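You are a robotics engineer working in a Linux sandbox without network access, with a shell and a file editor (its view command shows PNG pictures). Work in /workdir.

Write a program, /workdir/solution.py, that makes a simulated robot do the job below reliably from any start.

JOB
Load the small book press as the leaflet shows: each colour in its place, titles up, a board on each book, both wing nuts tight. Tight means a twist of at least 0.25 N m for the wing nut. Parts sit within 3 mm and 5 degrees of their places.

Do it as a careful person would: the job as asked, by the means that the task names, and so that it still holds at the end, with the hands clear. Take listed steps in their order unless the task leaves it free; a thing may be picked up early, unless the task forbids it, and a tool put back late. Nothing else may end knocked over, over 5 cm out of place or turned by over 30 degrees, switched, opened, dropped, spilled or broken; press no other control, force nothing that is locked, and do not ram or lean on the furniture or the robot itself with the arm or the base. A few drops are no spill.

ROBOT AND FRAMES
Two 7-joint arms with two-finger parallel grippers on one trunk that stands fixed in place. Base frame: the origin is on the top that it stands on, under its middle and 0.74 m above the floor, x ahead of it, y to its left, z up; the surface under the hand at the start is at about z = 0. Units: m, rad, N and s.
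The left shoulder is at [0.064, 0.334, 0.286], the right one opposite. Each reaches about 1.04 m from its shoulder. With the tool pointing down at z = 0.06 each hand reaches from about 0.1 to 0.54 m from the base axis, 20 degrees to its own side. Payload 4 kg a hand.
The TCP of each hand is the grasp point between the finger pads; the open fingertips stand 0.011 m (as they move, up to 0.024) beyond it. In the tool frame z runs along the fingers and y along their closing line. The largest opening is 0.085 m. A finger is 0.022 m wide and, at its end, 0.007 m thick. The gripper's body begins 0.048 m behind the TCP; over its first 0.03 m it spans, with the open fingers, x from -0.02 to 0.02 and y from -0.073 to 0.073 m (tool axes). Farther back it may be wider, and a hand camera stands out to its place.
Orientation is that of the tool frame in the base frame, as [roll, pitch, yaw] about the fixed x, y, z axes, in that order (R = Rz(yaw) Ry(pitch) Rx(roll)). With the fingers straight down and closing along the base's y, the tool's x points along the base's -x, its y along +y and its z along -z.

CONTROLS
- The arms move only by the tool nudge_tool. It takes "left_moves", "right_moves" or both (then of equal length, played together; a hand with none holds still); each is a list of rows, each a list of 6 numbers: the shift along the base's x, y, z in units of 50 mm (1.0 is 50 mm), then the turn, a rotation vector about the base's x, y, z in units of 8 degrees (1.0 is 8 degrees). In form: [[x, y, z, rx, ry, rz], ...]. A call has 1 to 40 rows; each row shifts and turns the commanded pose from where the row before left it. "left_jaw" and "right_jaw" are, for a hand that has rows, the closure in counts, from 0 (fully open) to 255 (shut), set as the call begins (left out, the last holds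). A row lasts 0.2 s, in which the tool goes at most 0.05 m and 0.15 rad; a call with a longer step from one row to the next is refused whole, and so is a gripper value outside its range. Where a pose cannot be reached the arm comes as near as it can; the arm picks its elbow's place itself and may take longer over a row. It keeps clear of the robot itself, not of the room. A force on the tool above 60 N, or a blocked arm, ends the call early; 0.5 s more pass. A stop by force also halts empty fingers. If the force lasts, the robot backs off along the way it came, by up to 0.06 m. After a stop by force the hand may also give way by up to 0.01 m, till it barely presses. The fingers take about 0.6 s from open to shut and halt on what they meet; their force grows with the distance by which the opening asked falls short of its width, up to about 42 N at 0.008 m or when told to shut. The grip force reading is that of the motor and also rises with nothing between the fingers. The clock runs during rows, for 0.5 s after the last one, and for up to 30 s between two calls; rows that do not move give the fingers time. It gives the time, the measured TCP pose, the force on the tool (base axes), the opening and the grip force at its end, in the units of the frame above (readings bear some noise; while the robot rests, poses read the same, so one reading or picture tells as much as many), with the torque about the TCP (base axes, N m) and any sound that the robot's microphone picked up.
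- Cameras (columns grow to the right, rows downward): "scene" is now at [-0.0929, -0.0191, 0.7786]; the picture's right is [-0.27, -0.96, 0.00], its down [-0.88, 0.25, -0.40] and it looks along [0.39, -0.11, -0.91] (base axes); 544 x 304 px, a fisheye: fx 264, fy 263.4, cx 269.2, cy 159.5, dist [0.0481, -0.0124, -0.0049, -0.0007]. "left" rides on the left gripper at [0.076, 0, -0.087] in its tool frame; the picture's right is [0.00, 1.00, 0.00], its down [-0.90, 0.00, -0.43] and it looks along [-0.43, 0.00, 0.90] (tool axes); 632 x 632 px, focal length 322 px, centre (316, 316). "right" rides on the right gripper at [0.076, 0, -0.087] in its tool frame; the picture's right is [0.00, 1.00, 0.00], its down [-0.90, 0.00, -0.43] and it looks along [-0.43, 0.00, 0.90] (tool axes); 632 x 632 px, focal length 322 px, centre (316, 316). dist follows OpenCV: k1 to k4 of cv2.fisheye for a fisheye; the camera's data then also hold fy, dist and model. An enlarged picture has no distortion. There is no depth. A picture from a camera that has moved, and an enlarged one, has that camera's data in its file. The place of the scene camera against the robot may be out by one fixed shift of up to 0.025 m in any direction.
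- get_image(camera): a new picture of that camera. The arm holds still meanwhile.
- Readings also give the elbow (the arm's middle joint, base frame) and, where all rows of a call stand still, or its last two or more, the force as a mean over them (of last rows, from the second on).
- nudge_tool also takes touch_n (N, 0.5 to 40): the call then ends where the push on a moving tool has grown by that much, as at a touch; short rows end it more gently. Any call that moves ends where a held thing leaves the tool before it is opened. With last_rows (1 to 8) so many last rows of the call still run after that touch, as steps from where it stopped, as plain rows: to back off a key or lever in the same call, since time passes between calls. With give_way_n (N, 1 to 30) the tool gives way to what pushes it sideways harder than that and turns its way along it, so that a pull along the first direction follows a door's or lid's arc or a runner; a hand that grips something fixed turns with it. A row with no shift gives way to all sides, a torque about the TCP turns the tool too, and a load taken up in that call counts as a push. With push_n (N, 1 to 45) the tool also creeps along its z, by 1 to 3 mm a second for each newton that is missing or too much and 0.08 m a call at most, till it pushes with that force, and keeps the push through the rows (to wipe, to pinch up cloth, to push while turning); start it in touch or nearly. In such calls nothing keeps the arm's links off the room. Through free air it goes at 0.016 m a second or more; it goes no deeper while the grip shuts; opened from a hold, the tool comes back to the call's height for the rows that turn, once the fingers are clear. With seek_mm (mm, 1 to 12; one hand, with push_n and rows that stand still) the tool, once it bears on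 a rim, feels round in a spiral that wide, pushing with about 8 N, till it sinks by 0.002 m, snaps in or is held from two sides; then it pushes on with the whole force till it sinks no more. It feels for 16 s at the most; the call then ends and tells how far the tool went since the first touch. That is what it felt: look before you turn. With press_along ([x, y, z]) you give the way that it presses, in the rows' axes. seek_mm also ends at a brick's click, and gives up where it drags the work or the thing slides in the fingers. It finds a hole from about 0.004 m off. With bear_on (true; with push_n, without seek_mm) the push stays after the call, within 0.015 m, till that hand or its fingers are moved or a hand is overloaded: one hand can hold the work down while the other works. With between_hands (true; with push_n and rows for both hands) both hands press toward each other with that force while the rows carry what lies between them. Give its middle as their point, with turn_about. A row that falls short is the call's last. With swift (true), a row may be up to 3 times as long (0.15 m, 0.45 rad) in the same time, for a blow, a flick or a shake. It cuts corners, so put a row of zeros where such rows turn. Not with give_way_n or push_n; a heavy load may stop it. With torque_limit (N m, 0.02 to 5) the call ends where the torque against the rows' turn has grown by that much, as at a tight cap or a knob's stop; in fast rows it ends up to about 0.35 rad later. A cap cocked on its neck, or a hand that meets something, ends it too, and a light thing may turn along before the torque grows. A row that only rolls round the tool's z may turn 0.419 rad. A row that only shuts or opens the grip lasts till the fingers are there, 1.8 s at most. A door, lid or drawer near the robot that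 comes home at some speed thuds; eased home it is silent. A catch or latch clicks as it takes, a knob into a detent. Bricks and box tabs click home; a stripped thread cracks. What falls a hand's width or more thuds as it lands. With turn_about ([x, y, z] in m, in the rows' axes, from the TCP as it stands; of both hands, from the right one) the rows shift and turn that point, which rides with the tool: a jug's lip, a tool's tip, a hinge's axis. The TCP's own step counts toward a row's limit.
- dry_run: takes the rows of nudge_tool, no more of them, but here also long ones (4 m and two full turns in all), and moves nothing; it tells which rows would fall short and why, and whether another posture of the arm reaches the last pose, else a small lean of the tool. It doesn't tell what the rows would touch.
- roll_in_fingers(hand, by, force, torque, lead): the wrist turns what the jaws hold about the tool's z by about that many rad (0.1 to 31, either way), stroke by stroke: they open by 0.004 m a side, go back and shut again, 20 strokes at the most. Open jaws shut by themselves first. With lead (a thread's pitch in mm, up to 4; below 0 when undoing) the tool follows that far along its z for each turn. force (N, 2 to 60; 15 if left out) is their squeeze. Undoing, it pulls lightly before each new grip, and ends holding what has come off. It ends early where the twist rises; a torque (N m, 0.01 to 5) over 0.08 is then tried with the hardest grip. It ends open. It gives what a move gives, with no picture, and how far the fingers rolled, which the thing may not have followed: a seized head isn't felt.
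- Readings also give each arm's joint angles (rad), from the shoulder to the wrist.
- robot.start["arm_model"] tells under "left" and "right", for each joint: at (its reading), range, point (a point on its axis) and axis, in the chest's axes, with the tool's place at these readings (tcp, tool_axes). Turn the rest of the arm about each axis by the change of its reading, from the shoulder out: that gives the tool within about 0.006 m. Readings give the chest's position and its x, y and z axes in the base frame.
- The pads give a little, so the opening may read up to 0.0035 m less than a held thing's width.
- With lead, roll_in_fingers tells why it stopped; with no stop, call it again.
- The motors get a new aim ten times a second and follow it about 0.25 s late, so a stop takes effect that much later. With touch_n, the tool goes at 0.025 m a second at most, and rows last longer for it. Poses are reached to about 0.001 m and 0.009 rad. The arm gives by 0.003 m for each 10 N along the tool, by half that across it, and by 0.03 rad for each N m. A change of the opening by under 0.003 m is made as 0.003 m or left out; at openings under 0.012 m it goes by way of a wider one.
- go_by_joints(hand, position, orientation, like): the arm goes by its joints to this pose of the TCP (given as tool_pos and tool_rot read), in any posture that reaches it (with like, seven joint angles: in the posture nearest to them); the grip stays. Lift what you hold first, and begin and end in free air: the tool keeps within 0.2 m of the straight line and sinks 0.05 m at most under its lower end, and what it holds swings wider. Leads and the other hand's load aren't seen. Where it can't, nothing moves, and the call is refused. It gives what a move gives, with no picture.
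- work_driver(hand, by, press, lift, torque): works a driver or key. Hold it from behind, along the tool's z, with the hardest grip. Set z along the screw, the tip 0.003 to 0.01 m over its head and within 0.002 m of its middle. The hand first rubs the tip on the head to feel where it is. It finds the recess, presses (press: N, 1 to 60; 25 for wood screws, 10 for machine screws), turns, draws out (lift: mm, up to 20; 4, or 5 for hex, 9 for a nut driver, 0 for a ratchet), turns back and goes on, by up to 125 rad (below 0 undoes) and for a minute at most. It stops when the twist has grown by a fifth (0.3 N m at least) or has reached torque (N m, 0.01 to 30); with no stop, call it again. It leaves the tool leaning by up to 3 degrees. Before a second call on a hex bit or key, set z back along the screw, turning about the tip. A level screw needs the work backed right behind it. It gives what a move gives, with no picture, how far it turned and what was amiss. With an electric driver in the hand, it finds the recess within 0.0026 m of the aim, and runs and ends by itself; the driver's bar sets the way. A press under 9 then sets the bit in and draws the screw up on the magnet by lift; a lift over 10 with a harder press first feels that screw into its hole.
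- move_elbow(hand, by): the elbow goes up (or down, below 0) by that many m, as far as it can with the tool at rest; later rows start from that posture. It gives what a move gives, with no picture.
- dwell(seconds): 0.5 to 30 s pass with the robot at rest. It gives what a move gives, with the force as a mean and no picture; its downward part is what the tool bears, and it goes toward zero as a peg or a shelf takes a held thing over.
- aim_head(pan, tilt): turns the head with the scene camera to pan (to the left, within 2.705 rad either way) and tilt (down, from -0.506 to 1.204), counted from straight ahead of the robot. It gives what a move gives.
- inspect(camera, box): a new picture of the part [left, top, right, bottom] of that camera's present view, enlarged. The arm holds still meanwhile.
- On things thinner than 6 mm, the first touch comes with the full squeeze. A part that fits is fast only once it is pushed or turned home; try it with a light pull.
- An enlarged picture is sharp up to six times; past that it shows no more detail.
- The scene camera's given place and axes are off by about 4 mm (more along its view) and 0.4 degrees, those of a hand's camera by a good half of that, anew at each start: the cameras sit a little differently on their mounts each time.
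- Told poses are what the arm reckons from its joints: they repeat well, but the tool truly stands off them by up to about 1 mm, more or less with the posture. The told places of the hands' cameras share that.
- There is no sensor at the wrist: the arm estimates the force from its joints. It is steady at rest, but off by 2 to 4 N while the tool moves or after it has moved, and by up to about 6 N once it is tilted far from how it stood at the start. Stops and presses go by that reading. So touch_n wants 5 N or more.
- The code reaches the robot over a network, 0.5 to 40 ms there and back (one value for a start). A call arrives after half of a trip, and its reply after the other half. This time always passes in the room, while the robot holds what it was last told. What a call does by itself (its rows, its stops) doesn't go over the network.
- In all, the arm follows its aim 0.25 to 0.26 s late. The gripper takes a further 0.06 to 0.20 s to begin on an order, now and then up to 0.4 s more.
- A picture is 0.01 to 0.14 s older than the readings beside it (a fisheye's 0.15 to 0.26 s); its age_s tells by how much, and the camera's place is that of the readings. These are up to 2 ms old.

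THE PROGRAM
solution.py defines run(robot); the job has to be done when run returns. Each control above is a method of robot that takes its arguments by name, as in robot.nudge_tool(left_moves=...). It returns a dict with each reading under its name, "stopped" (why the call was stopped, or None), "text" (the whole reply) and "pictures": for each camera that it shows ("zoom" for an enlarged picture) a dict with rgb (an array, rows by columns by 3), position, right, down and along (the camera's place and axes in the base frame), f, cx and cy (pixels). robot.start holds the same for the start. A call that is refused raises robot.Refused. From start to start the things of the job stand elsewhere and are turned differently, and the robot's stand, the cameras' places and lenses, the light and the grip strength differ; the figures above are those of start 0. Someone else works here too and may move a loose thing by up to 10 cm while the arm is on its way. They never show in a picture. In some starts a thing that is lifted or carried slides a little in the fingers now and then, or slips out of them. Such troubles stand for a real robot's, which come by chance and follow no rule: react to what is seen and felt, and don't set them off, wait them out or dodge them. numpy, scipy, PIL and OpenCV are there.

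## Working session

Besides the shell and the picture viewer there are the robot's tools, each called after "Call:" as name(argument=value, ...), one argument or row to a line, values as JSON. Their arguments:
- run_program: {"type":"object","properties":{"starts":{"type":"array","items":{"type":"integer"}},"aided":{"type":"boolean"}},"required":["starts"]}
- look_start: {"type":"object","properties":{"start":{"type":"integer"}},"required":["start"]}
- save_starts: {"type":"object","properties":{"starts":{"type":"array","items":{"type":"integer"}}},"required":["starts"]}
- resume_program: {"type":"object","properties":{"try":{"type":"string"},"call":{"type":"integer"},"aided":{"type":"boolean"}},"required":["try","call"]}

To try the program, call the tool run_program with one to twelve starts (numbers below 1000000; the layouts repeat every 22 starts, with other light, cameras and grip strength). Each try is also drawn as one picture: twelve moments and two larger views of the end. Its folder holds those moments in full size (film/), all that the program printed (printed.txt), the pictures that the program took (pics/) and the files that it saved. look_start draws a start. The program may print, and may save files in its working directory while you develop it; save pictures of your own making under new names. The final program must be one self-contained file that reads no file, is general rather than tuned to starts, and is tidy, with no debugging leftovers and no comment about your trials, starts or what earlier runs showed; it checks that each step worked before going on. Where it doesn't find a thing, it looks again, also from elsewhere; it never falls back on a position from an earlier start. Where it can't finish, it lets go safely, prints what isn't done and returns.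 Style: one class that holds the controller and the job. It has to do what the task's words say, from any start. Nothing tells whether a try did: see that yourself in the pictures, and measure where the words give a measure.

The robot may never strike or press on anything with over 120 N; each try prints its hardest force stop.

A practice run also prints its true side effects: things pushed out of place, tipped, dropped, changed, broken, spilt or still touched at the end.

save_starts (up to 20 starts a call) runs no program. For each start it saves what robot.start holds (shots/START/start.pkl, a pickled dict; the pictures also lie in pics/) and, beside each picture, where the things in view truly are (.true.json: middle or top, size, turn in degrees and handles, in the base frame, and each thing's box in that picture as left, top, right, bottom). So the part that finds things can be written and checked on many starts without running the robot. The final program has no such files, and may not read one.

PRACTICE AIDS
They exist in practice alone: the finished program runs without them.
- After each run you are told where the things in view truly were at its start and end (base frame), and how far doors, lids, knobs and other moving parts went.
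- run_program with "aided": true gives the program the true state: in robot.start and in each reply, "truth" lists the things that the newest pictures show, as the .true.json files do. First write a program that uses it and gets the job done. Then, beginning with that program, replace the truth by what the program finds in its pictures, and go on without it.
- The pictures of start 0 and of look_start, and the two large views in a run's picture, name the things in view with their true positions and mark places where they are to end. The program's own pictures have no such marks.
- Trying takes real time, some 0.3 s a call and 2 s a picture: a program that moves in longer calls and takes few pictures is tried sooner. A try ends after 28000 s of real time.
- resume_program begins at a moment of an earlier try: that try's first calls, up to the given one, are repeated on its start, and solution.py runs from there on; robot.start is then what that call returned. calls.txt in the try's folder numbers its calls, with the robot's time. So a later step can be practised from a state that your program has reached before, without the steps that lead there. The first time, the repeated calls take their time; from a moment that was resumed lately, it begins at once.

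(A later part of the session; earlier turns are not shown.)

```bash
cd /workdir && cat src/c_fit.py
```

```text
# ---------------------------------------------------------------- fitting a model to pictures
# A model is an array with a row for each point on an edge: place (3), direction (3), kind and
# the number of its stroke. Outlines run anticlockwise, so that the inside is on their left.

STEP, LIGHT, DARK, LINE = range(4)  # any change; inside lighter; inside darker; a thin line


def stroke(a, b, kind=STEP, pitch=1.5 * MM):
    a, b = np.asarray(a, float), np.asarray(b, float)
    length = np.linalg.norm(b - a)
    n = max(3, int(length / pitch))
    points = a + np.linspace(0.06, 0.94, n)[:, None] * (b - a)
    return np.c_[points, np.tile((b - a) / length, (n, 1)), np.full(n, kind)]


def corners(half_x, half_y, z, x=0.0, y=0.0):
    return np.array([[x - half_x, y - half_y, z], [x + half_x, y - half_y, z],
                     [x + half_x, y + half_y, z], [x - half_x, y + half_y, z]])


def outline(points, kind=STEP, pitch=1.5 * MM):
    return [stroke(a, b, kind, pitch) for a, b in zip(points, np.roll(points, -1, 0))]


def arc(radius, z, kind=STEP, x=0.0, start=0.0, span=2 * np.pi, n=48):
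    a = start + (np.arange(n) + 0.5) * span / n
    return np.c_[x + radius * np.cos(a), radius * np.sin(a), np.full(n, z),
                 -np.sin(a), np.cos(a), np.zeros(n), np.full(n, kind)]


def join(strokes):
    return np.vstack([np.c_[s, np.full(len(s), k)] for k, s in enumerate(strokes)])


def pixels(view, points):
    """Where points of the camera's frame lie in the picture."""
    return view.centre + view.f * points[..., :2] / np.maximum(points[..., 2:], 1e-3)


def sample(image, uv):
    uv = uv.astype(np.float32)
    return cv2.remap(image, uv[..., 0], uv[..., 1], cv2.INTER_LINEAR, borderMode=cv2.BORDER_REPLICATE)


def in_sight(view, uv, margin=2):
    size = np.array(view.image.shape[1::-1])
    inside = np.all((uv >= margin) & (uv < size - 1 - margin), -1)
    at = np.clip(np.rint(uv).astype(int), 0, size - 1)
    return inside & view.clear[at[..., 1], at[..., 0]]


def find_edges(view, pose, model, reach):
    """Looks across each of the model's edges, as far as reach, for its like in the picture."""
    to_camera = inv(view.camera) @ pose
    rows = model(inv(to_camera)[:3, 3])
    points = carry(to_camera, rows[:, :3])
    uv = pixels(view, points)
    along = pixels(view, points + 1e-4 * rows[:, 3:6] @ to_camera[:3, :3].T) - uv
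    along /= np.linalg.norm(along, axis=1, keepdims=True) + 1e-12
    seen = in_sight(view, uv)
    rows, uv, along, depth = rows[seen], uv[seen], along[seen], points[seen, 2]
    if len(rows) < 8:
        return None
    across = np.c_[-along[:, 1], along[:, 0]]
    scale = view.f / np.median(depth)
    span = max(2.5, reach * scale)
    step = max(0.5, span / 16)
    blur = float(np.round(max(0.8, step), 1))
    if blur not in view.blurred:
        view.blurred[blur] = cv2.GaussianBlur(view.image, (0, 0), blur)
    lag = max(1, int(round(1.0 / step)))
    wide = max(lag, int(round(max(1.5, 0.6 * MM * scale) / step)))
    n = int(np.ceil(span / step))
    offsets = np.arange(-n - wide, n + wide + 1) * step
    line = uv[:, None] + offsets[None, :, None] * across[:, None]
    side = max(1.0, min(0.4 * MM * scale, 2.0)) * along[:, None]
    profile = sum(sample(view.blurred[blur], line + k * side) for k in (-1, 0, 1)) / 3

    def shifted(k):
        return profile[:, wide + k:wide + k + 2 * n + 1]

    change = (shifted(-lag) - shifted(lag)) / (shifted(0).mean(-1, keepdims=True).mean(1, keepdims=True) + 20)
    bump = (2 * shifted(0) - shifted(-wide) - shifted(wide)).mean(-1) / (shifted(0).mean((1, 2))[:, None] + 20)
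    kind = rows[:, 6:7]
    response = np.select([kind == STEP, kind == LIGHT, kind == DARK],
                         [np.sqrt((change ** 2).mean(-1)), change.mean(-1), -change.mean(-1)],
                         bump * np.sign(bump[:, n // 2:n + n // 2 + 1].max(1).mean()
                                        + bump[:, n // 2:n + n // 2 + 1].min(1).mean()))
    response = np.maximum(response, 0)
    pooled = response.copy()
    for number in np.unique(rows[:, 7]):
        own = rows[:, 7] == number
        pooled[own] = cv2.blur(np.sqrt(response[own]), (1, 5), borderType=cv2.BORDER_REPLICATE) ** 2
    peaks = (pooled[:, 1:-1] >= pooled[:, :-2]) & (pooled[:, 1:-1] > pooled[:, 2:])
    near = np.exp(-1.5 * (np.arange(1 - n, n) / n) ** 2)
    best = np.argmax(np.sqrt(pooled[:, 1:-1]) * peaks * near, 1) + 1
    each = np.arange(len(rows))
    left, top, right = (pooled[each, best + k] for k in (-1, 0, 1))
    fine = np.clip(0.5 * (left - right) / np.minimum(left - 2 * top + right, -1e-9), -0.5, 0.5)
    found = peaks.any(1) & (top > 0.018)
    return SimpleNamespace(points=rows[:, :3], stroke=rows[:, 7], across=across, scale=scale,
                           weight=found * np.minimum(1, top / 0.06),
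                           at=uv + ((best - n + fine) * step)[:, None] * across)


def misses(view, pose, edges):
    """How far (m) the model's edges lie from those found, and how that changes with the model's
    pose and with the camera's, each moved in its own frame."""
    to_camera = inv(view.camera) @ pose
    points = carry(to_camera, edges.points)
    miss = np.sum((pixels(view, points) - edges.at) * edges.across, 1) / edges.scale
    slope = np.c_[edges.across, -np.sum(edges.across * points[:, :2], 1) / points[:, 2]]
    slope *= view.f / points[:, 2:] / edges.scale
    own = slope @ to_camera[:3, :3]
    return miss, np.c_[own, np.cross(edges.points, own)], -np.c_[slope, np.cross(points, slope)]


def fit(views, pose, model, freedom, reach=4 * MM, mount_freedom=None):
    """Moves a model onto its edges in the pictures. Freedom is how far the pose may be wrong, in
    its own frame. With mount_freedom the camera's place on the hand is put right as well."""
    first, mend = pose, np.eye(4)
    told = [view.camera for view in views]
    spread = np.r_[freedom, np.full(6, 1e-9) if mount_freedom is None else mount_freedom]
    grain = max(0.12 * MM, 0.45 * np.linalg.norm(told[0][:3, 3] - pose[:3, 3]) / views[0].f)
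    support = 0.0
    reaches = [r for r in reach * 0.6 ** np.arange(8) if r > 0.7 * MM] + [0.7 * MM] * 2
    for reach in reaches:
        found = [(view, edges) for view in views if (edges := find_edges(view, pose, model, reach))]
        if not found:
            return SimpleNamespace(pose=pose, support=0.0, mend=mend, doubt=spread[:6])
        weight = np.concatenate([edges.weight for _, edges in found])
        for soft in np.maximum(grain, reach * np.array([0.5, 0.3, 0.2, 0.15])):
            miss, by_pose, by_mount = (np.concatenate(x) for x in zip(*(misses(v, pose, e) for v, e in found)))
            trust = weight / (1 + (miss / soft) ** 2) ** 2 / (5 * soft) ** 2
            slope = np.c_[by_pose, by_mount]
            gone = np.concatenate([np.r_[d[:3, 3], rotvec(d)] for d in (inv(first) @ pose, mend)])
            stiffness = slope.T @ (slope * trust[:, None]) + np.diag(spread ** -2.0)
            change = -np.linalg.solve(stiffness, slope.T @ (trust * miss) + gone / spread ** 2)
            pose, mend = pose @ screw(change[:3], change[3:6]), mend @ screw(change[6:9], change[9:])
            for view, camera in zip(views, told):
                view.camera = camera @ mend
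        support = np.mean((weight > 0) * (np.abs(miss) < 2.5 * grain))
    return SimpleNamespace(pose=pose, support=support, mend=mend,
                           doubt=np.sqrt(np.diag(inv(stiffness)))[:6])
```

```bash
cd /workdir && cat src/d_find.py
```

```text
# ---------------------------------------------------------------- the parts' shapes

def kind_of(name):
    return "book" if name in BOOKS else name


def size_of(name):
    return SIZE[kind_of(name)]


def box_of(pose, size):
    """The corners of a box that stands on a pose."""
    return carry(pose, np.vstack([corners(*size[:2] / 2, z) for z in (0, size[2])]))


def cloud(pose, size, pitch=4 * MM):
    """Points that fill a box which stands on a pose."""
    steps = [np.linspace(0, side, int(side / pitch) + 2) for side in size]
    return carry(pose, np.stack(np.meshgrid(*steps), -1).reshape(-1, 3) - [*size[:2] / 2, 0])


def gaps(pose, size, points):
    """How far points lie outside a box that stands on a pose; below 0 inside it."""
    return (np.abs(carry(inv(pose), points) - [0, 0, size[2] / 2]) - size / 2).max(1)


def middle_of(name, pose):
    return carry(pose, [0, 0, size_of(name)[2] / 2])


def floor_of(name, pose):
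    """The height of a part's lowest point."""
    size = size_of(name)
    if name == "collar":
        points = np.vstack([arc(size[0] / 2, z)[:, :3] for z in (0, size[2])])
    elif name == "nut":
        points = np.vstack([arc(HUB_RADIUS, z)[:, :3] for z in (0, HUB_HEIGHT)] + wing_rims())
    else:
        points = box_of(np.eye(4), size)
    return carry(pose, points)[:, 2].min()


def turned(name, roll, pitch=0, yaw=0):
    """A turn of a part about its middle, given in degrees."""
    middle, turn = frame(z=size_of(name)[2] / 2), np.eye(4)
    turn[:3, :3] = Rotation.from_euler("xyz", [roll, pitch, yaw], degrees=True).as_matrix()
    return middle @ turn @ inv(middle)


def resting(name, roll, pitch):
    """A part's pose when it rests so turned on z = 0, with its middle over the origin."""
    pose = turned(name, roll, pitch)
    return raised(pose, -floor_of(name, pose))


def overlap(a, b):
    """Whether two parts that were seen would fill the same space."""
    size = size_of(a.name)
    core = cloud(a.pose @ frame(z=0.3 * size[2]), size * [0.7, 0.7, 0.4], 6 * MM)
    return gaps(b.pose, size_of(b.name), core).min() < 0


def places():
    """The parts in the order of loading, each with its place in the press's frame."""
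    z = BASE[2]
    for layer in LAYERS:
        yield from ((name, frame(side * STACK_X, 0, z)) for name, side in zip(layer, (-1, 1)))
        z += size_of(layer[0])[2]
    yield "beam", frame(z=z)
    z += SIZE["beam"][2]
    for name in ("collar", "nut"):
        yield from ((name, frame(side * POST_X, 0, z)) for side in (-1, 1))
        z += SIZE[name][2]


# ---------------------------------------------------------------- their edges, as an eye sees them

def slab_model(kind):
    size = SIZE[kind]
    half, middle = size / 2 - 0.12 * MM, np.array([0, 0, size[2] / 2])

    def model(eye):
        toward = eye - middle

        def shows(axis, sign):
            return (sign * toward[axis] - half[axis]) * np.delete(size, axis).min() > 0.5 * MM * np.linalg.norm(toward)

        strokes = []
        for (along, a, b), sign_a, sign_b in product(((0, 1, 2), (1, 0, 2), (2, 0, 1)), (-1, 1), (-1, 1)):
            if (shows(a, sign_a) or shows(b, sign_b)) and (along < 2 or abs(toward[2]) < np.hypot(*toward[:2])):
                ends = np.zeros((2, 3))
                ends[:, along], ends[:, a], ends[:, b] = (-1, 1), sign_a, sign_b
                strokes.append(stroke(*(middle + ends * half), pitch=3 * MM if kind == "beam" else 1.5 * MM))
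        if kind == "beam":
            strokes += [arc(4.85 * MM, size[2] * (toward[2] > 0), DARK, x) for x in (-POST_X, POST_X)]
        return join(strokes)
    return model


def cover_model(eye):
    """A book's front cover with its printed border."""
    z = SIZE["book"][2]
    return join(outline(corners(20.15 * MM, 30.65 * MM, z, x=1.45 * MM), LINE, 1 * MM)
                + outline(corners(25.85 * MM, 35.8 * MM, z - 0.2 * MM), STEP, 2.5 * MM))


def flanks(radius, low, high, eye, x=0.0):
    toward = np.arctan2(eye[1], eye[0] - x)
    aside = radius * np.array([-np.sin(toward), np.cos(toward), 0])
    return [stroke([x, 0, low] + k * aside, [x, 0, high] + k * aside, pitch=2 * MM) for k in (-1, 1)]


def drum_strokes(radius, bore, height, eye):
    near, far = (height, 0) if eye[2] > height / 2 else (0, height)
    toward = np.arctan2(eye[1], eye[0])
    strokes = [arc(radius, near), arc(bore, near, n=32), arc(radius, far, start=toward - 1, span=2, n=18)]
    return strokes + flanks(radius, 0, height, eye) * int(abs(eye[2]) < np.hypot(*eye[:2]))


def collar_model(eye):
    return join(drum_strokes(SIZE["collar"][0] / 2, 4.5 * MM, SIZE["collar"][2], eye))


def wing_rims():
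    return [np.c_[side * WING[:, 0], np.full(len(WING), face * 2.2 * MM), WING[:, 1]]
            for side in (-1, 1) for face in (-1, 1)]


def nut_model(eye):
    hub = join(drum_strokes(HUB_RADIUS, 4.3 * MM, HUB_HEIGHT, eye))
    hub = hub[(np.abs(hub[:, 1]) > 3.5 * MM) | (np.abs(hub[:, 0]) < 7 * MM) | (hub[:, 2] < 3 * MM)]
    wings = join([stroke(a, b, pitch=1.2 * MM) for rim in wing_rims() for a, b in zip(rim, rim[1:])
                  if a[1] * (eye[1] - a[1]) > 0 or np.cross(b - a, [0, a[0], 0]) @ (eye - a) > 0])
    wings[:, 7] += hub[:, 7].max() + 1
    boxes = [([x - 5 * MM, -2 * MM, 10 * MM], [x + 5 * MM, 2 * MM, 22 * MM]) for x in (-16 * MM, 16 * MM)]
    return unhidden(np.vstack([hub, wings]), eye, boxes)


def post_strokes(eye, x, low):
    """A post's two flanks from the height low up, and its tip."""
    toward = np.arctan2(eye[1], eye[0] - x)
    strokes = [arc(TIP_RADIUS, POST_TOP, x=x, n=24),
               arc(POST_RADIUS, POST_TOP - 2 * MM, x=x, start=toward + 1.3, span=2 * np.pi - 2.6, n=20)]
    if np.hypot(eye[1], eye[0] - x) > 3 * POST_RADIUS:
        strokes += flanks(POST_RADIUS - 0.1 * MM, low, POST_TOP - 3 * MM, eye, x)
    return strokes


def rounded_strokes(size, eye, rounding, y=0.0, z=0.0):
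    """The silhouette of a box with rounded edges: for each side its top edge, or its foot if that shows."""
    half = size[:2] / 2 - 0.4 * rounding
    top = outline(corners(*half, z + size[2] - 0.4 * rounding, y=y), pitch=2.5 * MM)
    foot = outline(corners(*half, z + 0.4 * rounding, y=y), pitch=2.5 * MM)
    facing = np.array([y - eye[1], eye[0], eye[1] - y, -eye[0]]) - half[[1, 0, 1, 0]]
    shown = facing * size[2] / max(eye[2] - z, 0.01) > 0.5 * MM
    return [low if shows else high for high, low, shows in zip(top, foot, shown)]


def patch_strokes(x):
    return outline(corners(*PATCH / 2, BASE[2] + 0.2 * MM, x=x), LIGHT)


def fence_box():
    return ([-FENCE[0] / 2, FENCE_Y - FENCE[1] / 2, BASE[2]],
            [FENCE[0] / 2, FENCE_Y + FENCE[1] / 2, BASE[2] + FENCE[2]])


def patches_model(eye):
    return unhidden(join(patch_strokes(-STACK_X) + patch_strokes(STACK_X)), eye, [fence_box()])


def press_model(loaded):
    """The press's edges that show beside the parts loaded into it."""
    boxes = [(box.min(0), box.max(0)) for box in (box_of(place, size_of(name)) for name, place in loaded)]

    def model(eye):
        strokes = rounded_strokes(BASE, eye, 1.5 * MM) + rounded_strokes(FENCE, eye, 0.8 * MM, FENCE_Y, BASE[2])
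        for side in (-1, 1):
            strokes += post_strokes(eye, side * POST_X, BASE[2] + 10 * MM)
            if not any(low[0] < side * STACK_X < high[0] for low, high in boxes):
                strokes += patch_strokes(side * STACK_X)
        return unhidden(join(strokes), eye, boxes + [fence_box()])
    return model


def unhidden(rows, eye, boxes):
    """The rows of a model that none of the boxes hides from the eye."""
    ray = eye - rows[:, :3]
    ray[np.abs(ray) < 1e-9] = 1e-9
    keep = np.ones(len(rows), bool)
    for low, high in boxes:
        a, b = (np.add(low, 0.5 * MM) - rows[:, :3]) / ray, (np.add(high, -0.5 * MM) - rows[:, :3]) / ray
        keep &= np.maximum(np.minimum(a, b).max(1), 0) >= np.maximum(a, b).min(1)
    return rows[keep]


MODELS = {"book": slab_model("book"), "board": slab_model("board"), "beam": slab_model("beam"),
          "collar": collar_model, "nut": nut_model}


# ---------------------------------------------------------------- searching a picture

def grid(xs, ys, z):
    return np.array([[x, y, z] for x in xs for y in ys])


def colour_points(name):
    """Points of a part at which its colour shows."""
    x, y, z = size_of(name)
    if name == "collar":
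        return arc(8.5 * MM, z / 2, n=8)[:, :3]
    if name == "nut":
        return np.vstack([arc(7.5 * MM, 8 * MM, n=6)[:, :3], grid(np.array([-20, -17, -14, 14, 17, 20]) * MM, [0], 18 * MM)])
    return grid(np.linspace(-0.3, 0.3, 4) * x, np.linspace(-0.32, 0.32, 5) * y, z / 2)


def part_stencil(name, rest=(0, 0)):
    """What a search for a part looks for: its edges and colours, the poses to try, and how finely."""
    step, grain = {"beam": (3, 2), "collar": (15, 1), "nut": (12, 1.2)}.get(name, (6, 2))
    span = 360 if any(rest) else 1 if name == "collar" else 180
    return SimpleNamespace(model=MODELS[kind_of(name)], colours={name: colour_points(name)}, size=size_of(name),
                           poses=[frame(yaw=yaw * DEG) @ resting(name, *rest) for yaw in range(0, span, step)],
                           grain=grain * MM, flat=not any(rest))


def press_stencil(empty):
    top = BASE[2] + FENCE[2]
    edges = outline(corners(*BASE[:2] / 2, BASE[2]), pitch=20 * MM)
    edges += outline(corners(*FENCE[:2] / 2, top, y=FENCE_Y), pitch=15 * MM)[::2]
    edges += [edge[::8] for x in (-STACK_X, STACK_X) for edge in patch_strokes(x) if empty]
    colours = {"base": grid(np.array([-110, -85, 85, 110]) * MM, np.array([-45, -25, 25]) * MM, BASE[2]),
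               "fence": grid(np.linspace(-60, 60, 7) * MM, [FENCE_Y], top)}
    return SimpleNamespace(model=lambda eye: np.vstack(edges), colours=colours, size=BASE,
                           poses=[frame(yaw=yaw * DEG) for yaw in range(0, 360, 3)], grain=2.5 * MM, flat=True)


def tint(view, rgb):
    tone = np.log(rgb + 6.0)
    return np.stack([tone[..., 0] - tone[..., 1], tone[..., 2] - tone[..., 1]], -1) - view.cast


def likeness(tints, name):
    """From 0 to 1, how well tints match a named colour."""
    a, b, least, most = TINTS[name]
    own = np.array([a, b], np.float32)
    nearest = np.clip(tints @ own / (own @ own), least, most)[..., None] * own
    spread = 0.1 + 0.12 * np.linalg.norm(nearest, axis=-1)
    return 1 / (1 + (np.linalg.norm(tints - nearest, axis=-1) / spread) ** 4)


def colours_at(view, pose, points):
    """The picture's colours at points of a pose's frame, and which of them are in sight."""
    points = carry(inv(view.camera) @ pose, points)
    uv = pixels(view, points)
    return sample(view.image, uv.reshape(-1, uv.shape[-2], 2)).reshape(points.shape), in_sight(view, uv)


def search(view, stencil, floor, middle, half, most):
    """Likely poses of a thing that rests at the height floor within half of middle, with their scores."""
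    grain = stencil.grain
    pad = int(np.linalg.norm(stencil.size) / 2 / grain) + 4
    nx, ny = (2 * (np.asarray(half) / grain).astype(int) + 1) * np.ones(2, int)
    xs, ys = (middle[k] + (np.arange(n + 2 * pad) - pad - n // 2) * grain for k, n in enumerate((nx, ny)))
    eye = (view.camera[:3, 3] - [*middle[:2], floor]) * ([0, 0, 1] if stencil.flat else 1)
    soft = SimpleNamespace(**{**vars(view), "image": cv2.GaussianBlur(view.image, (0, 0), max(0.4 * grain * view.f / eye[2], 0.3))})
    sheet = np.dstack([*np.meshgrid(xs, ys), np.zeros((len(ys), len(xs)))])

    @lru_cache(None)
    def plan(layer):
        return colours_at(soft, frame(z=floor + layer * grain), sheet)

    @lru_cache(None)
    def contrasts(layer):
        rgb, seen = plan(layer)
        tone = cv2.GaussianBlur(np.log(rgb + 15.0), (0, 0), 0.8)
        gx, gy = (cv2.Sobel(tone, cv2.CV_32F, *d, scale=1 / 8) for d in ((1, 0), (0, 1)))
        xx, xy, yy = (gx * gx).mean(-1), (gx * gy).mean(-1), (gy * gy).mean(-1)
        power = [np.sqrt(np.abs(yy * np.cos(a) ** 2 - xy * np.sin(2 * a) + xx * np.sin(a) ** 2))
                 for a in np.arange(8, dtype=np.float32) * np.pi / 8]
        seen = cv2.erode(seen.astype(np.uint8), np.ones((5, 5), np.uint8)) > 0
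        return [np.where(seen, np.maximum(power[k] - 0.7 * power[k - 4], 0) / (power[k] + 0.03), 0.15) for k in range(8)]

    @lru_cache(None)
    def matches(layer, colour):
        rgb, seen = plan(layer)
        return np.where(seen, likeness(tint(view, rgb), colour), 0.3)

    def mean_of(chart, points):
        total = np.zeros((ny, nx), np.float32)
        for k, (i, j, layer) in enumerate(np.rint(points / grain).astype(int) + [pad, pad, 0]):
            total += chart(k, layer)[j:j + ny, i:i + nx]
        return total / len(points)

    best, best_pose = np.zeros((ny, nx), np.float32), np.zeros((ny, nx), int)
    for number, pose in enumerate(stencil.poses):
        rows = stencil.model(carry(inv(pose), eye))
        rows = rows[::len(rows) // 100 + 1]
        along = rows[:, 3:6] @ pose[:3, :3].T
        along = along - along[:, 2:] * eye / eye[2]
        bins = np.rint(np.arctan2(along[:, 1], along[:, 0]) * 8 / np.pi).astype(int) % 8
        score = mean_of(lambda k, layer: contrasts(layer)[bins[k]], carry(pose, rows[:, :3]))
        for colour, points in stencil.colours.items():
            score *= 0.15 + 0.85 * mean_of(lambda k, layer: matches(layer, colour), carry(pose, points))
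        best_pose[score > best] = number
        best = np.maximum(best, score)
    found = []
    while len(found) < most and best.max() > 0.12:
        j, i = np.unravel_index(np.argmax(best), best.shape)
        found.append((float(best[j, i]), frame(xs[i + pad], ys[j + pad], floor) @ stencil.poses[best_pose[j, i]]))
        cv2.circle(best, (int(i), int(j)), int(min(stencil.size[:2]) * 0.7 / grain), 0, -1)
    return found


# ---------------------------------------------------------------- measuring a part

def facing(view, pose):
    """The cosine of the angle at which a camera sees a part's upper face."""
    eye = carry(inv(pose), view.camera[:3, 3])
    return eye[2] / np.linalg.norm(eye)


def lettering(views, pose):
    """How much fine print shows where a book's title belongs; NaN if no picture shows that band."""
    xs, ys = np.r_[-14:14:0.4] * MM, np.r_[6:20:0.4] * MM
    amounts = [np.nan]
    for view in views:
        rgb, seen = colours_at(view, pose, grid(xs, ys, SIZE["book"][2]).reshape(len(xs), len(ys), 3))
        if seen.all(1).mean() > 0.5 and facing(view, pose) > 0.3:
            tone = (40 * np.log(cv2.GaussianBlur(rgb, (0, 0), 0.7) + 20)).astype(np.uint8)
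            strokes = cv2.absdiff(tone, cv2.medianBlur(tone, 11)).max(-1) / 40
            amounts.append(np.median(strokes[seen.all(1), 5:-5].max(1)))
    return np.fmax.reduce(amounts)


def right_way_round(views, pose):
    """A book's pose, turned so that its title is where the pictures show it, and whether they do.
    The back cover is plain; what has print at both ends of a face is no book."""
    poses = [pose @ turned("book", roll, 0, yaw) for roll in (0, 180) for yaw in (0, 180)]
    amounts = np.array([lettering(views, each) for each in poses])
    best = int(np.argmax(np.nan_to_num(amounts)))
    if amounts[best] > PRINTED:
        if amounts[best ^ 1] > max(PRINTED, amounts[best] / 2.5):
            return None, False
        return poses[best], True
    return poses[2 * int(amounts[:2].max() <= PRINTED)], False


def colour_match(view, name, pose):
    """From 0 to 1, how well a part in this pose has its own colour, and a slab another one around it."""
    rgb, seen = colours_at(view, pose, colour_points(name))
    if seen.sum() < 3:
        return 0.0
    typical = np.median(rgb[seen], 0)
    own = float(likeness(tint(view, typical), name))
    if kind_of(name) not in SLABS:
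        return own
    if own < 0.8 * max(likeness(tint(view, typical), other) for other in BOOKS + ("board",)):
        return 0.0
    around = box_of(inv(view.camera) @ pose @ frame(z=-3 * MM), size_of(name) + 6 * MM)
    rim = cv2.convexHull(pixels(view, around).astype(np.float32))[:, 0]
    rgb = sample(view.image, np.linspace(rim, np.roll(rim, -1, 0), 12))
    return own * min(1, 2 * np.mean(np.abs(np.log((rgb + 10) / (typical + 10))).max(-1) > 0.15))


def fit_cover(views, pose, freedom):
    """Fits a book's front cover, whose printed border may have been taken for its edge."""
    fits = []
    for x, y in product((0, 4.5, -4.5), (0, 5, -5)):
        fits.append(fit(views, pose @ frame(x * MM, y * MM), cover_model, freedom, 2 * MM))
        if fits[-1].support > 0.8:
            break
    return max(fits, key=lambda each: each.support)


def measure(views, name, pose, freedom, reach=4 * MM):
    """A part's pose from its edges, starting from a near one, with how sure it is from 0 to 1."""
    freedom = np.array(freedom) * [1, 1, 1, 1, 1, 1e-4 if name == "collar" else 1]
    part = fit(views, pose, MODELS[kind_of(name)], freedom, reach)
    if name in BOOKS:
        pose, titled = right_way_round(views, part.pose)
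        if pose is None:
            part.support = 0.0
        elif titled and min(facing(view, pose) for view in views) > 0.35:
            part = fit_cover(views, pose, freedom)
        else:
            part.pose = pose
    part.name = name
    part.merit = part.support * max(colour_match(view, name, part.pose) for view in views)
    return part


def nut_on_post(view, seat):
    """The pose of a nut on the post of a seat, if there is one. Its height follows from where the
    post's tip shows in its bore."""
    guesses = [pose @ frame(yaw=yaw * DEG) for rise in (0, 4 * MM) for yaw in (-10, 0, 10)
               for _, pose in search(view, part_stencil("nut"), seat[2, 3] + rise, seat[:2, 3], 6 * MM, 1)]
    nuts = [measure([view], "nut", pose, [0.002, 0.002, 0.003, 0.002, 0.002, 0.2], 2 * MM) for pose in guesses]
    nut = max(nuts, key=lambda nut: nut.merit, default=None)
    if nut is None or nut.merit < 0.8 * SURE:
        return None
    hub, top = carry(nut.pose, [0, 0, HUB_HEIGHT]), seat[2, 3] + POST_TOP - NUT_SEAT
    ray = (view.camera[:3, 3] - hub) / (view.camera[2, 3] - hub[2])
    tips = [fit([view], frame(*(hub + ray * rise)[:2], top), lambda eye: join([arc(TIP_RADIUS, 0)]),
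                [0.001, 0.001] + [1e-6] * 4, 0.7 * MM) for rise in np.arange(-4, 4.1, 0.5) * MM]
    tip = max(tips, key=lambda tip: tip.support)
    if tip.support > 0.7:
        hub = hub + ray * ((tip.pose[:2, 3] - hub[:2]) @ ray[:2]) / (ray[:2] @ ray[:2])
    return frame(*hub[:2], hub[2] - HUB_HEIGHT, yaw_of(nut.pose))
```

```bash
cd /workdir && cat src/d_grip.py; cat dev/hook.py
```

```text
# ---------------------------------------------------------------- the hand's shape, and grips

def fingertip(width):
    """How far the fingertips stand beyond the TCP at an opening."""
    link = 57.15 * MM
    return np.sqrt(link ** 2 - (width / 2 - 5 * MM) ** 2) - 32.1 * MM


def hand_boxes(width):
    """The gripper as boxes in the tool's frame; its body and its camera come last."""
    h, t = width / 2 / MM, fingertip(width) / MM
    finger = [([-11, h, t - 39], [11, h + 7.5, t]), ([-8, h + 7, t - 39], [8, h + 13, t - 12]),
              ([-13.5, h + 1, t - 66], [13.5, h + 27, t - 38]),
              ([-19.5, h - 3, t - 75], [19.5, h + 15, t - 43]),
              ([-13.5, 20, -100], [13.5, 54 + 0.45 * h, -48])]
    boxes = finger + [([a[0], -b[1], a[2]], [b[0], -a[1], b[2]]) for a, b in finger]
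    boxes += [([-19, -25, -80], [19, 25, -53]), ([-38, -45, -340], [38, 45, -78]),
              ([38, -26, -135], [104, 26, -74])]
    return np.array(boxes) * MM


@lru_cache(None)
def hand_corners(width):
    return np.array([list(product(*box.T)) for box in hand_boxes(width)])


def hide(view, points):
    """Marks what lies behind a convex body as out of sight."""
    uv = pixels(view, carry(inv(view.camera), points))
    hidden = np.zeros(view.clear.shape, np.uint8)
    cv2.fillConvexPoly(hidden, cv2.convexHull(np.clip(uv, -2e4, 2e4).astype(np.int32)), 1)
    view.clear = view.clear & (cv2.dilate(hidden, np.ones((7, 7), np.uint8)) == 0)


def clearance(tool, width, points):
    """How near the hand comes to any of the points."""
    points = carry(inv(tool), points)
    points = points[(np.abs(points[:, 1]) < 0.09) & (np.abs(points[:, 0] - 0.03) < 0.09), None]
    boxes = hand_boxes(width)
    outside = np.maximum(np.maximum(boxes[:, 0] - points, points - boxes[:, 1]), 0)
    return np.linalg.norm(outside, axis=-1).min(initial=0.02)


@lru_cache(None)
def grips(kind):
    """The ways to hold a part: the tool's pose in the part's frame, the width, how awkward the grip
    is, and whether the part can be put into the press with it."""
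    x, y, z = SIZE[kind]
    slab = kind in SLABS
    spans = {"collar": [(yaw, x) for yaw in range(0, 180, 30)], "beam": [(0, y)],
             "nut": [(0, y), (90, x)]}.get(kind, [(90, x), (0, y)])
    offsets = (0, -10, 10, -20, 20) if slab else (0, -20, 20) if kind == "beam" else (0,)
    leans = (0, -8, 8, -15, 15, -22, 22, -33, 33, -45, 45, -90, 90)
    ways = []
    for (yaw, width), end, offset, lean, shallow, roll in product(spans, (0, 180), offsets, leans, (0, 2), (0, 180)):
        rise = z / 2 if abs(lean) == 90 else TIP_RISE[kind] + (shallow + 11 * abs(np.sin(lean * DEG))) * MM
        tips = frame(yaw=(yaw + end) * DEG) @ frame(offset * MM, 0, rise) @ screw([0, 0, 0], [0, lean * DEG, 0])
        crosswise = width == spans[0][1]
        ways.append(SimpleNamespace(
            pose=turned(kind, roll) @ tips @ frame(z=fingertip(width)) @ DOWN, width=width,
            awkward=abs(offset) / 40 + min(abs(lean) / 15, 1) ** 2 + abs(lean) / 90 + shallow + 2 * (not crosswise),
            exact=crosswise and lean == 0 if kind == "nut" else abs(lean) < 25))
    for (yaw, width), end, roll in product(spans * (kind != "nut"), (0, 180), (90, -90)):  # by its faces
        tips = frame(0, 0, z / 2, (yaw + end) * DEG) @ screw([0, 0, 0], [roll * DEG, 0, 0]) @ frame(z=width / 2 - 11 * MM)
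        ways.append(SimpleNamespace(pose=tips @ frame(z=fingertip(z)) @ DOWN, width=z, awkward=2, exact=False))
    return ways


def crowding(tool, width, floor, points):
    """What a grip costs for coming near the points, or near the floor that the part rests on."""
    if carry(tool, hand_corners(width))[..., 2].min() < floor + 1 * MM:
        return NO_WAY
    points = points[points[:, 2] > floor + 4 * MM]
    gap = min(clearance(tool, opening, points) for opening in (width, width + 10 * MM))
    return 4 * max(0, 1 - gap / (6 * MM)) ** 2 + NO_WAY * (gap < 1.5 * MM)


def overhead(tool):
    """A pose, raised if it is lower than things are carried."""
    return raised(tool, max(0, CARRY_HEIGHT - tool[2, 3]))


def lean_and_yaw(tool):
    """How a tool leans about the base's x and y from pointing down, and how it is turned before that."""
    lean = np.cross([0, 0, -1], tool[:3, 2]) / np.sinc(tilt_of(tool @ DOWN) / np.pi)
    return np.r_[lean[:2], yaw_of(screw([0, 0, 0], -lean) @ tool)]


def from_shoulder(hand, tool):
    """Where the wrist's bend is from the shoulder."""
    return carry(tool, [0, 0, -WRIST_BACK]) - SHOULDER * [1, HANDS[hand], 1]


def bearing(hand, tool):
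    x, y, _ = from_shoulder(hand, tool)
    return np.arctan2(y, x)


def wrist_roll(hand, tool):
    return wrap(yaw_of(tool) - bearing(hand, tool))


def strain(hand, tool):
    """About 0 for a pose that the arm takes with ease, and over NO_WAY for one that it cannot take."""
    reach = np.linalg.norm(from_shoulder(hand, tool))
    spare = min(reach - WRIST_RANGE[0], WRIST_RANGE[1] - reach)
    roll, lean = abs(wrist_roll(hand, tool)), tilt_of(tool @ DOWN)
    if spare < 0 or roll > 2.85 or lean > 58 * DEG:
        return 2 * NO_WAY
    return max(0, 1 - spare / 0.02) ** 2 + (roll / 2.6) ** 6 + (lean / (50 * DEG)) ** 4


def pointing_down(hand, point, roll):
    """The tool's pose at a point with a given roll of the wrist, moved into the arm's reach if need be."""
    tool = frame(*point) @ DOWN
    x, y, z = from_shoulder(hand, tool)
    least, most = np.sqrt(np.maximum((WRIST_RANGE + np.array([0.02, -0.02])) ** 2 - z ** 2, 0))
    shift = np.array([x, y]) * (np.clip(np.hypot(x, y), least, most) / np.hypot(x, y) - 1)
    return frame(*shift) @ frame(*point, bearing(hand, tool) + roll) @ DOWN


# ================= development hooks (not part of the final program)
import sys as _sys, pickle as _pickle, traceback as _tb, time as _time
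_LOG = []; _N = [0]; _FITS = []
class _Spy:
    def __init__(s, robot):
        s._r = robot; s.start = robot.start; s.Refused = robot.Refused
    def __getattr__(s, name):
        f = getattr(s._r, name)
        def call(**a):
            _N[0] += 1
            try:
                r = f(**a)
            except Exception as e:
                _LOG.append((_N[0], name, a, repr(e))); raise
            keep = {k: v for k, v in r.items() if k != 'pictures'}
            keep['pictures'] = {k: {**v, 'rgb': None} for k, v in (r.get('pictures') or {}).items()}
            _LOG.append((_N[0], name, a, keep))
            if name == 'go_by_joints': _NOTES.append('J%s%d' % (a['hand'][0], _N[0]))
            if r.get('stopped') and 'as much as was asked' not in str(r['stopped']) and 'left the tool' not in r['stopped']: print('  stopped: %s' % r['stopped'][8:90])
            return r
        return call
_fit0 = fit
def fit(views, pose, model, freedom, reach=4 * MM, mount_freedom=None):
    r = _fit0(views, pose, model, freedom, reach, mount_freedom)
    if len(views) == 1:
        v = views[0]; e = find_edges(v, r.pose, model, 0.7 * MM)
        if e is not None:
            _FITS.append(dict(n=_N[0], start=pose, pose=r.pose, support=r.support, doubt=r.doubt, camera=v.camera, f=v.f, centre=v.centre, cast=v.cast,
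                              clear=np.packbits(v.clear), uv=pixels(v, carry(inv(v.camera) @ r.pose, e.points)).astype(np.float32),
                              miss=misses(v, r.pose, e)[0].astype(np.float32), weight=e.weight.astype(np.float32), model=model.__qualname__))
    return r
_SNAP = {}
def _snap(method):
    f = getattr(PressLoader, method)
    def g(self, *a, **k):
        _SNAP[_N[0]] = _pickle.dumps({x: y for x, y in vars(self).items() if x not in ('robot', 'state', 'lens')} | {'lens': {h: {**v, 'rgb': [0] * 632} for h, v in self.lens.items()}})
        _SNAP['at', _N[0]] = method
        return f(self, *a, **k)
    setattr(PressLoader, method, g)
for _m in ('load', 'recover', 'tighten'): _snap(_m)
_HUNTS = []; _hunt0 = PressLoader.hunt
def _hunt(self, name, point):
    _HUNTS.append([_N[0], name, point, _pickle.dumps({x: y for x, y in vars(self).items() if x not in ('robot', 'state', 'lens')})])
    _hunt0(self, name, point); _HUNTS[-1].append(_N[0])
PressLoader.hunt = _hunt
_NOTES = []
def _wrap(method, say):
    f = getattr(PressLoader, method)
    def g(self, *a, **k):
        t = _time.process_time()
        r = f(self, *a, **k)
        say(self, a, r, _time.process_time() - t)
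        return r
    setattr(PressLoader, method, g)
_wrap('pull_tight', lambda s, a, r, t: _NOTES.append('T%.2f' % r))
_wrap('see_nut', lambda s, a, r, t: _NOTES.append('g%.1f@%.0f' % (1e3 * (r[2, 3] - (s.press[a[0]] @ a[1][1])[2, 3]), yaw_of(r) / DEG % 180)))
_wrap('hunt', lambda s, a, r, t: print('hunt', a[0], np.round(a[1][:2], 3), '%.0fs' % t, [(np.round(p.pose[:3, 3], 3).tolist(), round(tilt_of(p.pose) / DEG), round(float(p.support), 2)) for p in s.loose if p.name == a[0]][-1:]))
_wrap('survey', lambda s, a, r, t: print('survey %.0fs' % t, len(s.loose), 'least merit %.2f' % min([getattr(p, 'merit', 1) for p in s.loose] + [1])))
_wrap('rearrange', lambda s, a, r, t: print('rearrange', a[0].name, r))
_measure0 = measure
def measure(views, name, pose, freedom, reach=4 * MM):
    r = _measure0(views, name, pose, freedom, reach)
    if _sys._getframe(1).f_code.co_name == 'review':
        e = inv(pose) @ r.pose
        if np.hypot(*e[:2, 3]) > 0.0013 or r.support < 0.65 or angle_of(e) > 1.5 * DEG: _NOTES.append('%s %.1f,%.1f/%.1f/%.2f' % (name[:3], e[0, 3] * 1e3, e[1, 3] * 1e3, angle_of(e) / DEG, r.support))
    if _sys._getframe(1).f_code.co_name == 'confirm': _MERITS.append((round(float(r.support), 2), name[:3], _N[0]))
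    return r
_MERITS = []
_print0 = print
def print(*a, **k):
    _print0('[%d]' % _N[0], *[x[:75] + x[75:][-12:] if isinstance(x, str) else x for x in a], **k)
_run0 = run
def run(robot):
    t = _time.process_time()
    try:
        _run0(_Spy(robot))
    except Exception:
        _print0(_tb.format_exc()[-1500:])
    _print0(' | '.join(_NOTES), 'least confirms', sorted(_MERITS)[:4])
    _print0('calls', _N[0], 'cpu %.0f' % (_time.process_time() - t))
    _pickle.dump(dict(log=_LOG, snap=_SNAP, fits=_FITS, hunts=_HUNTS, start={k: v for k, v in robot.start.items() if k != 'pictures'},
                      lens={k: {**v, 'rgb': None} for k, v in (robot.start.get('pictures') or {}).items()}), open('log.pkl', 'wb'))
```

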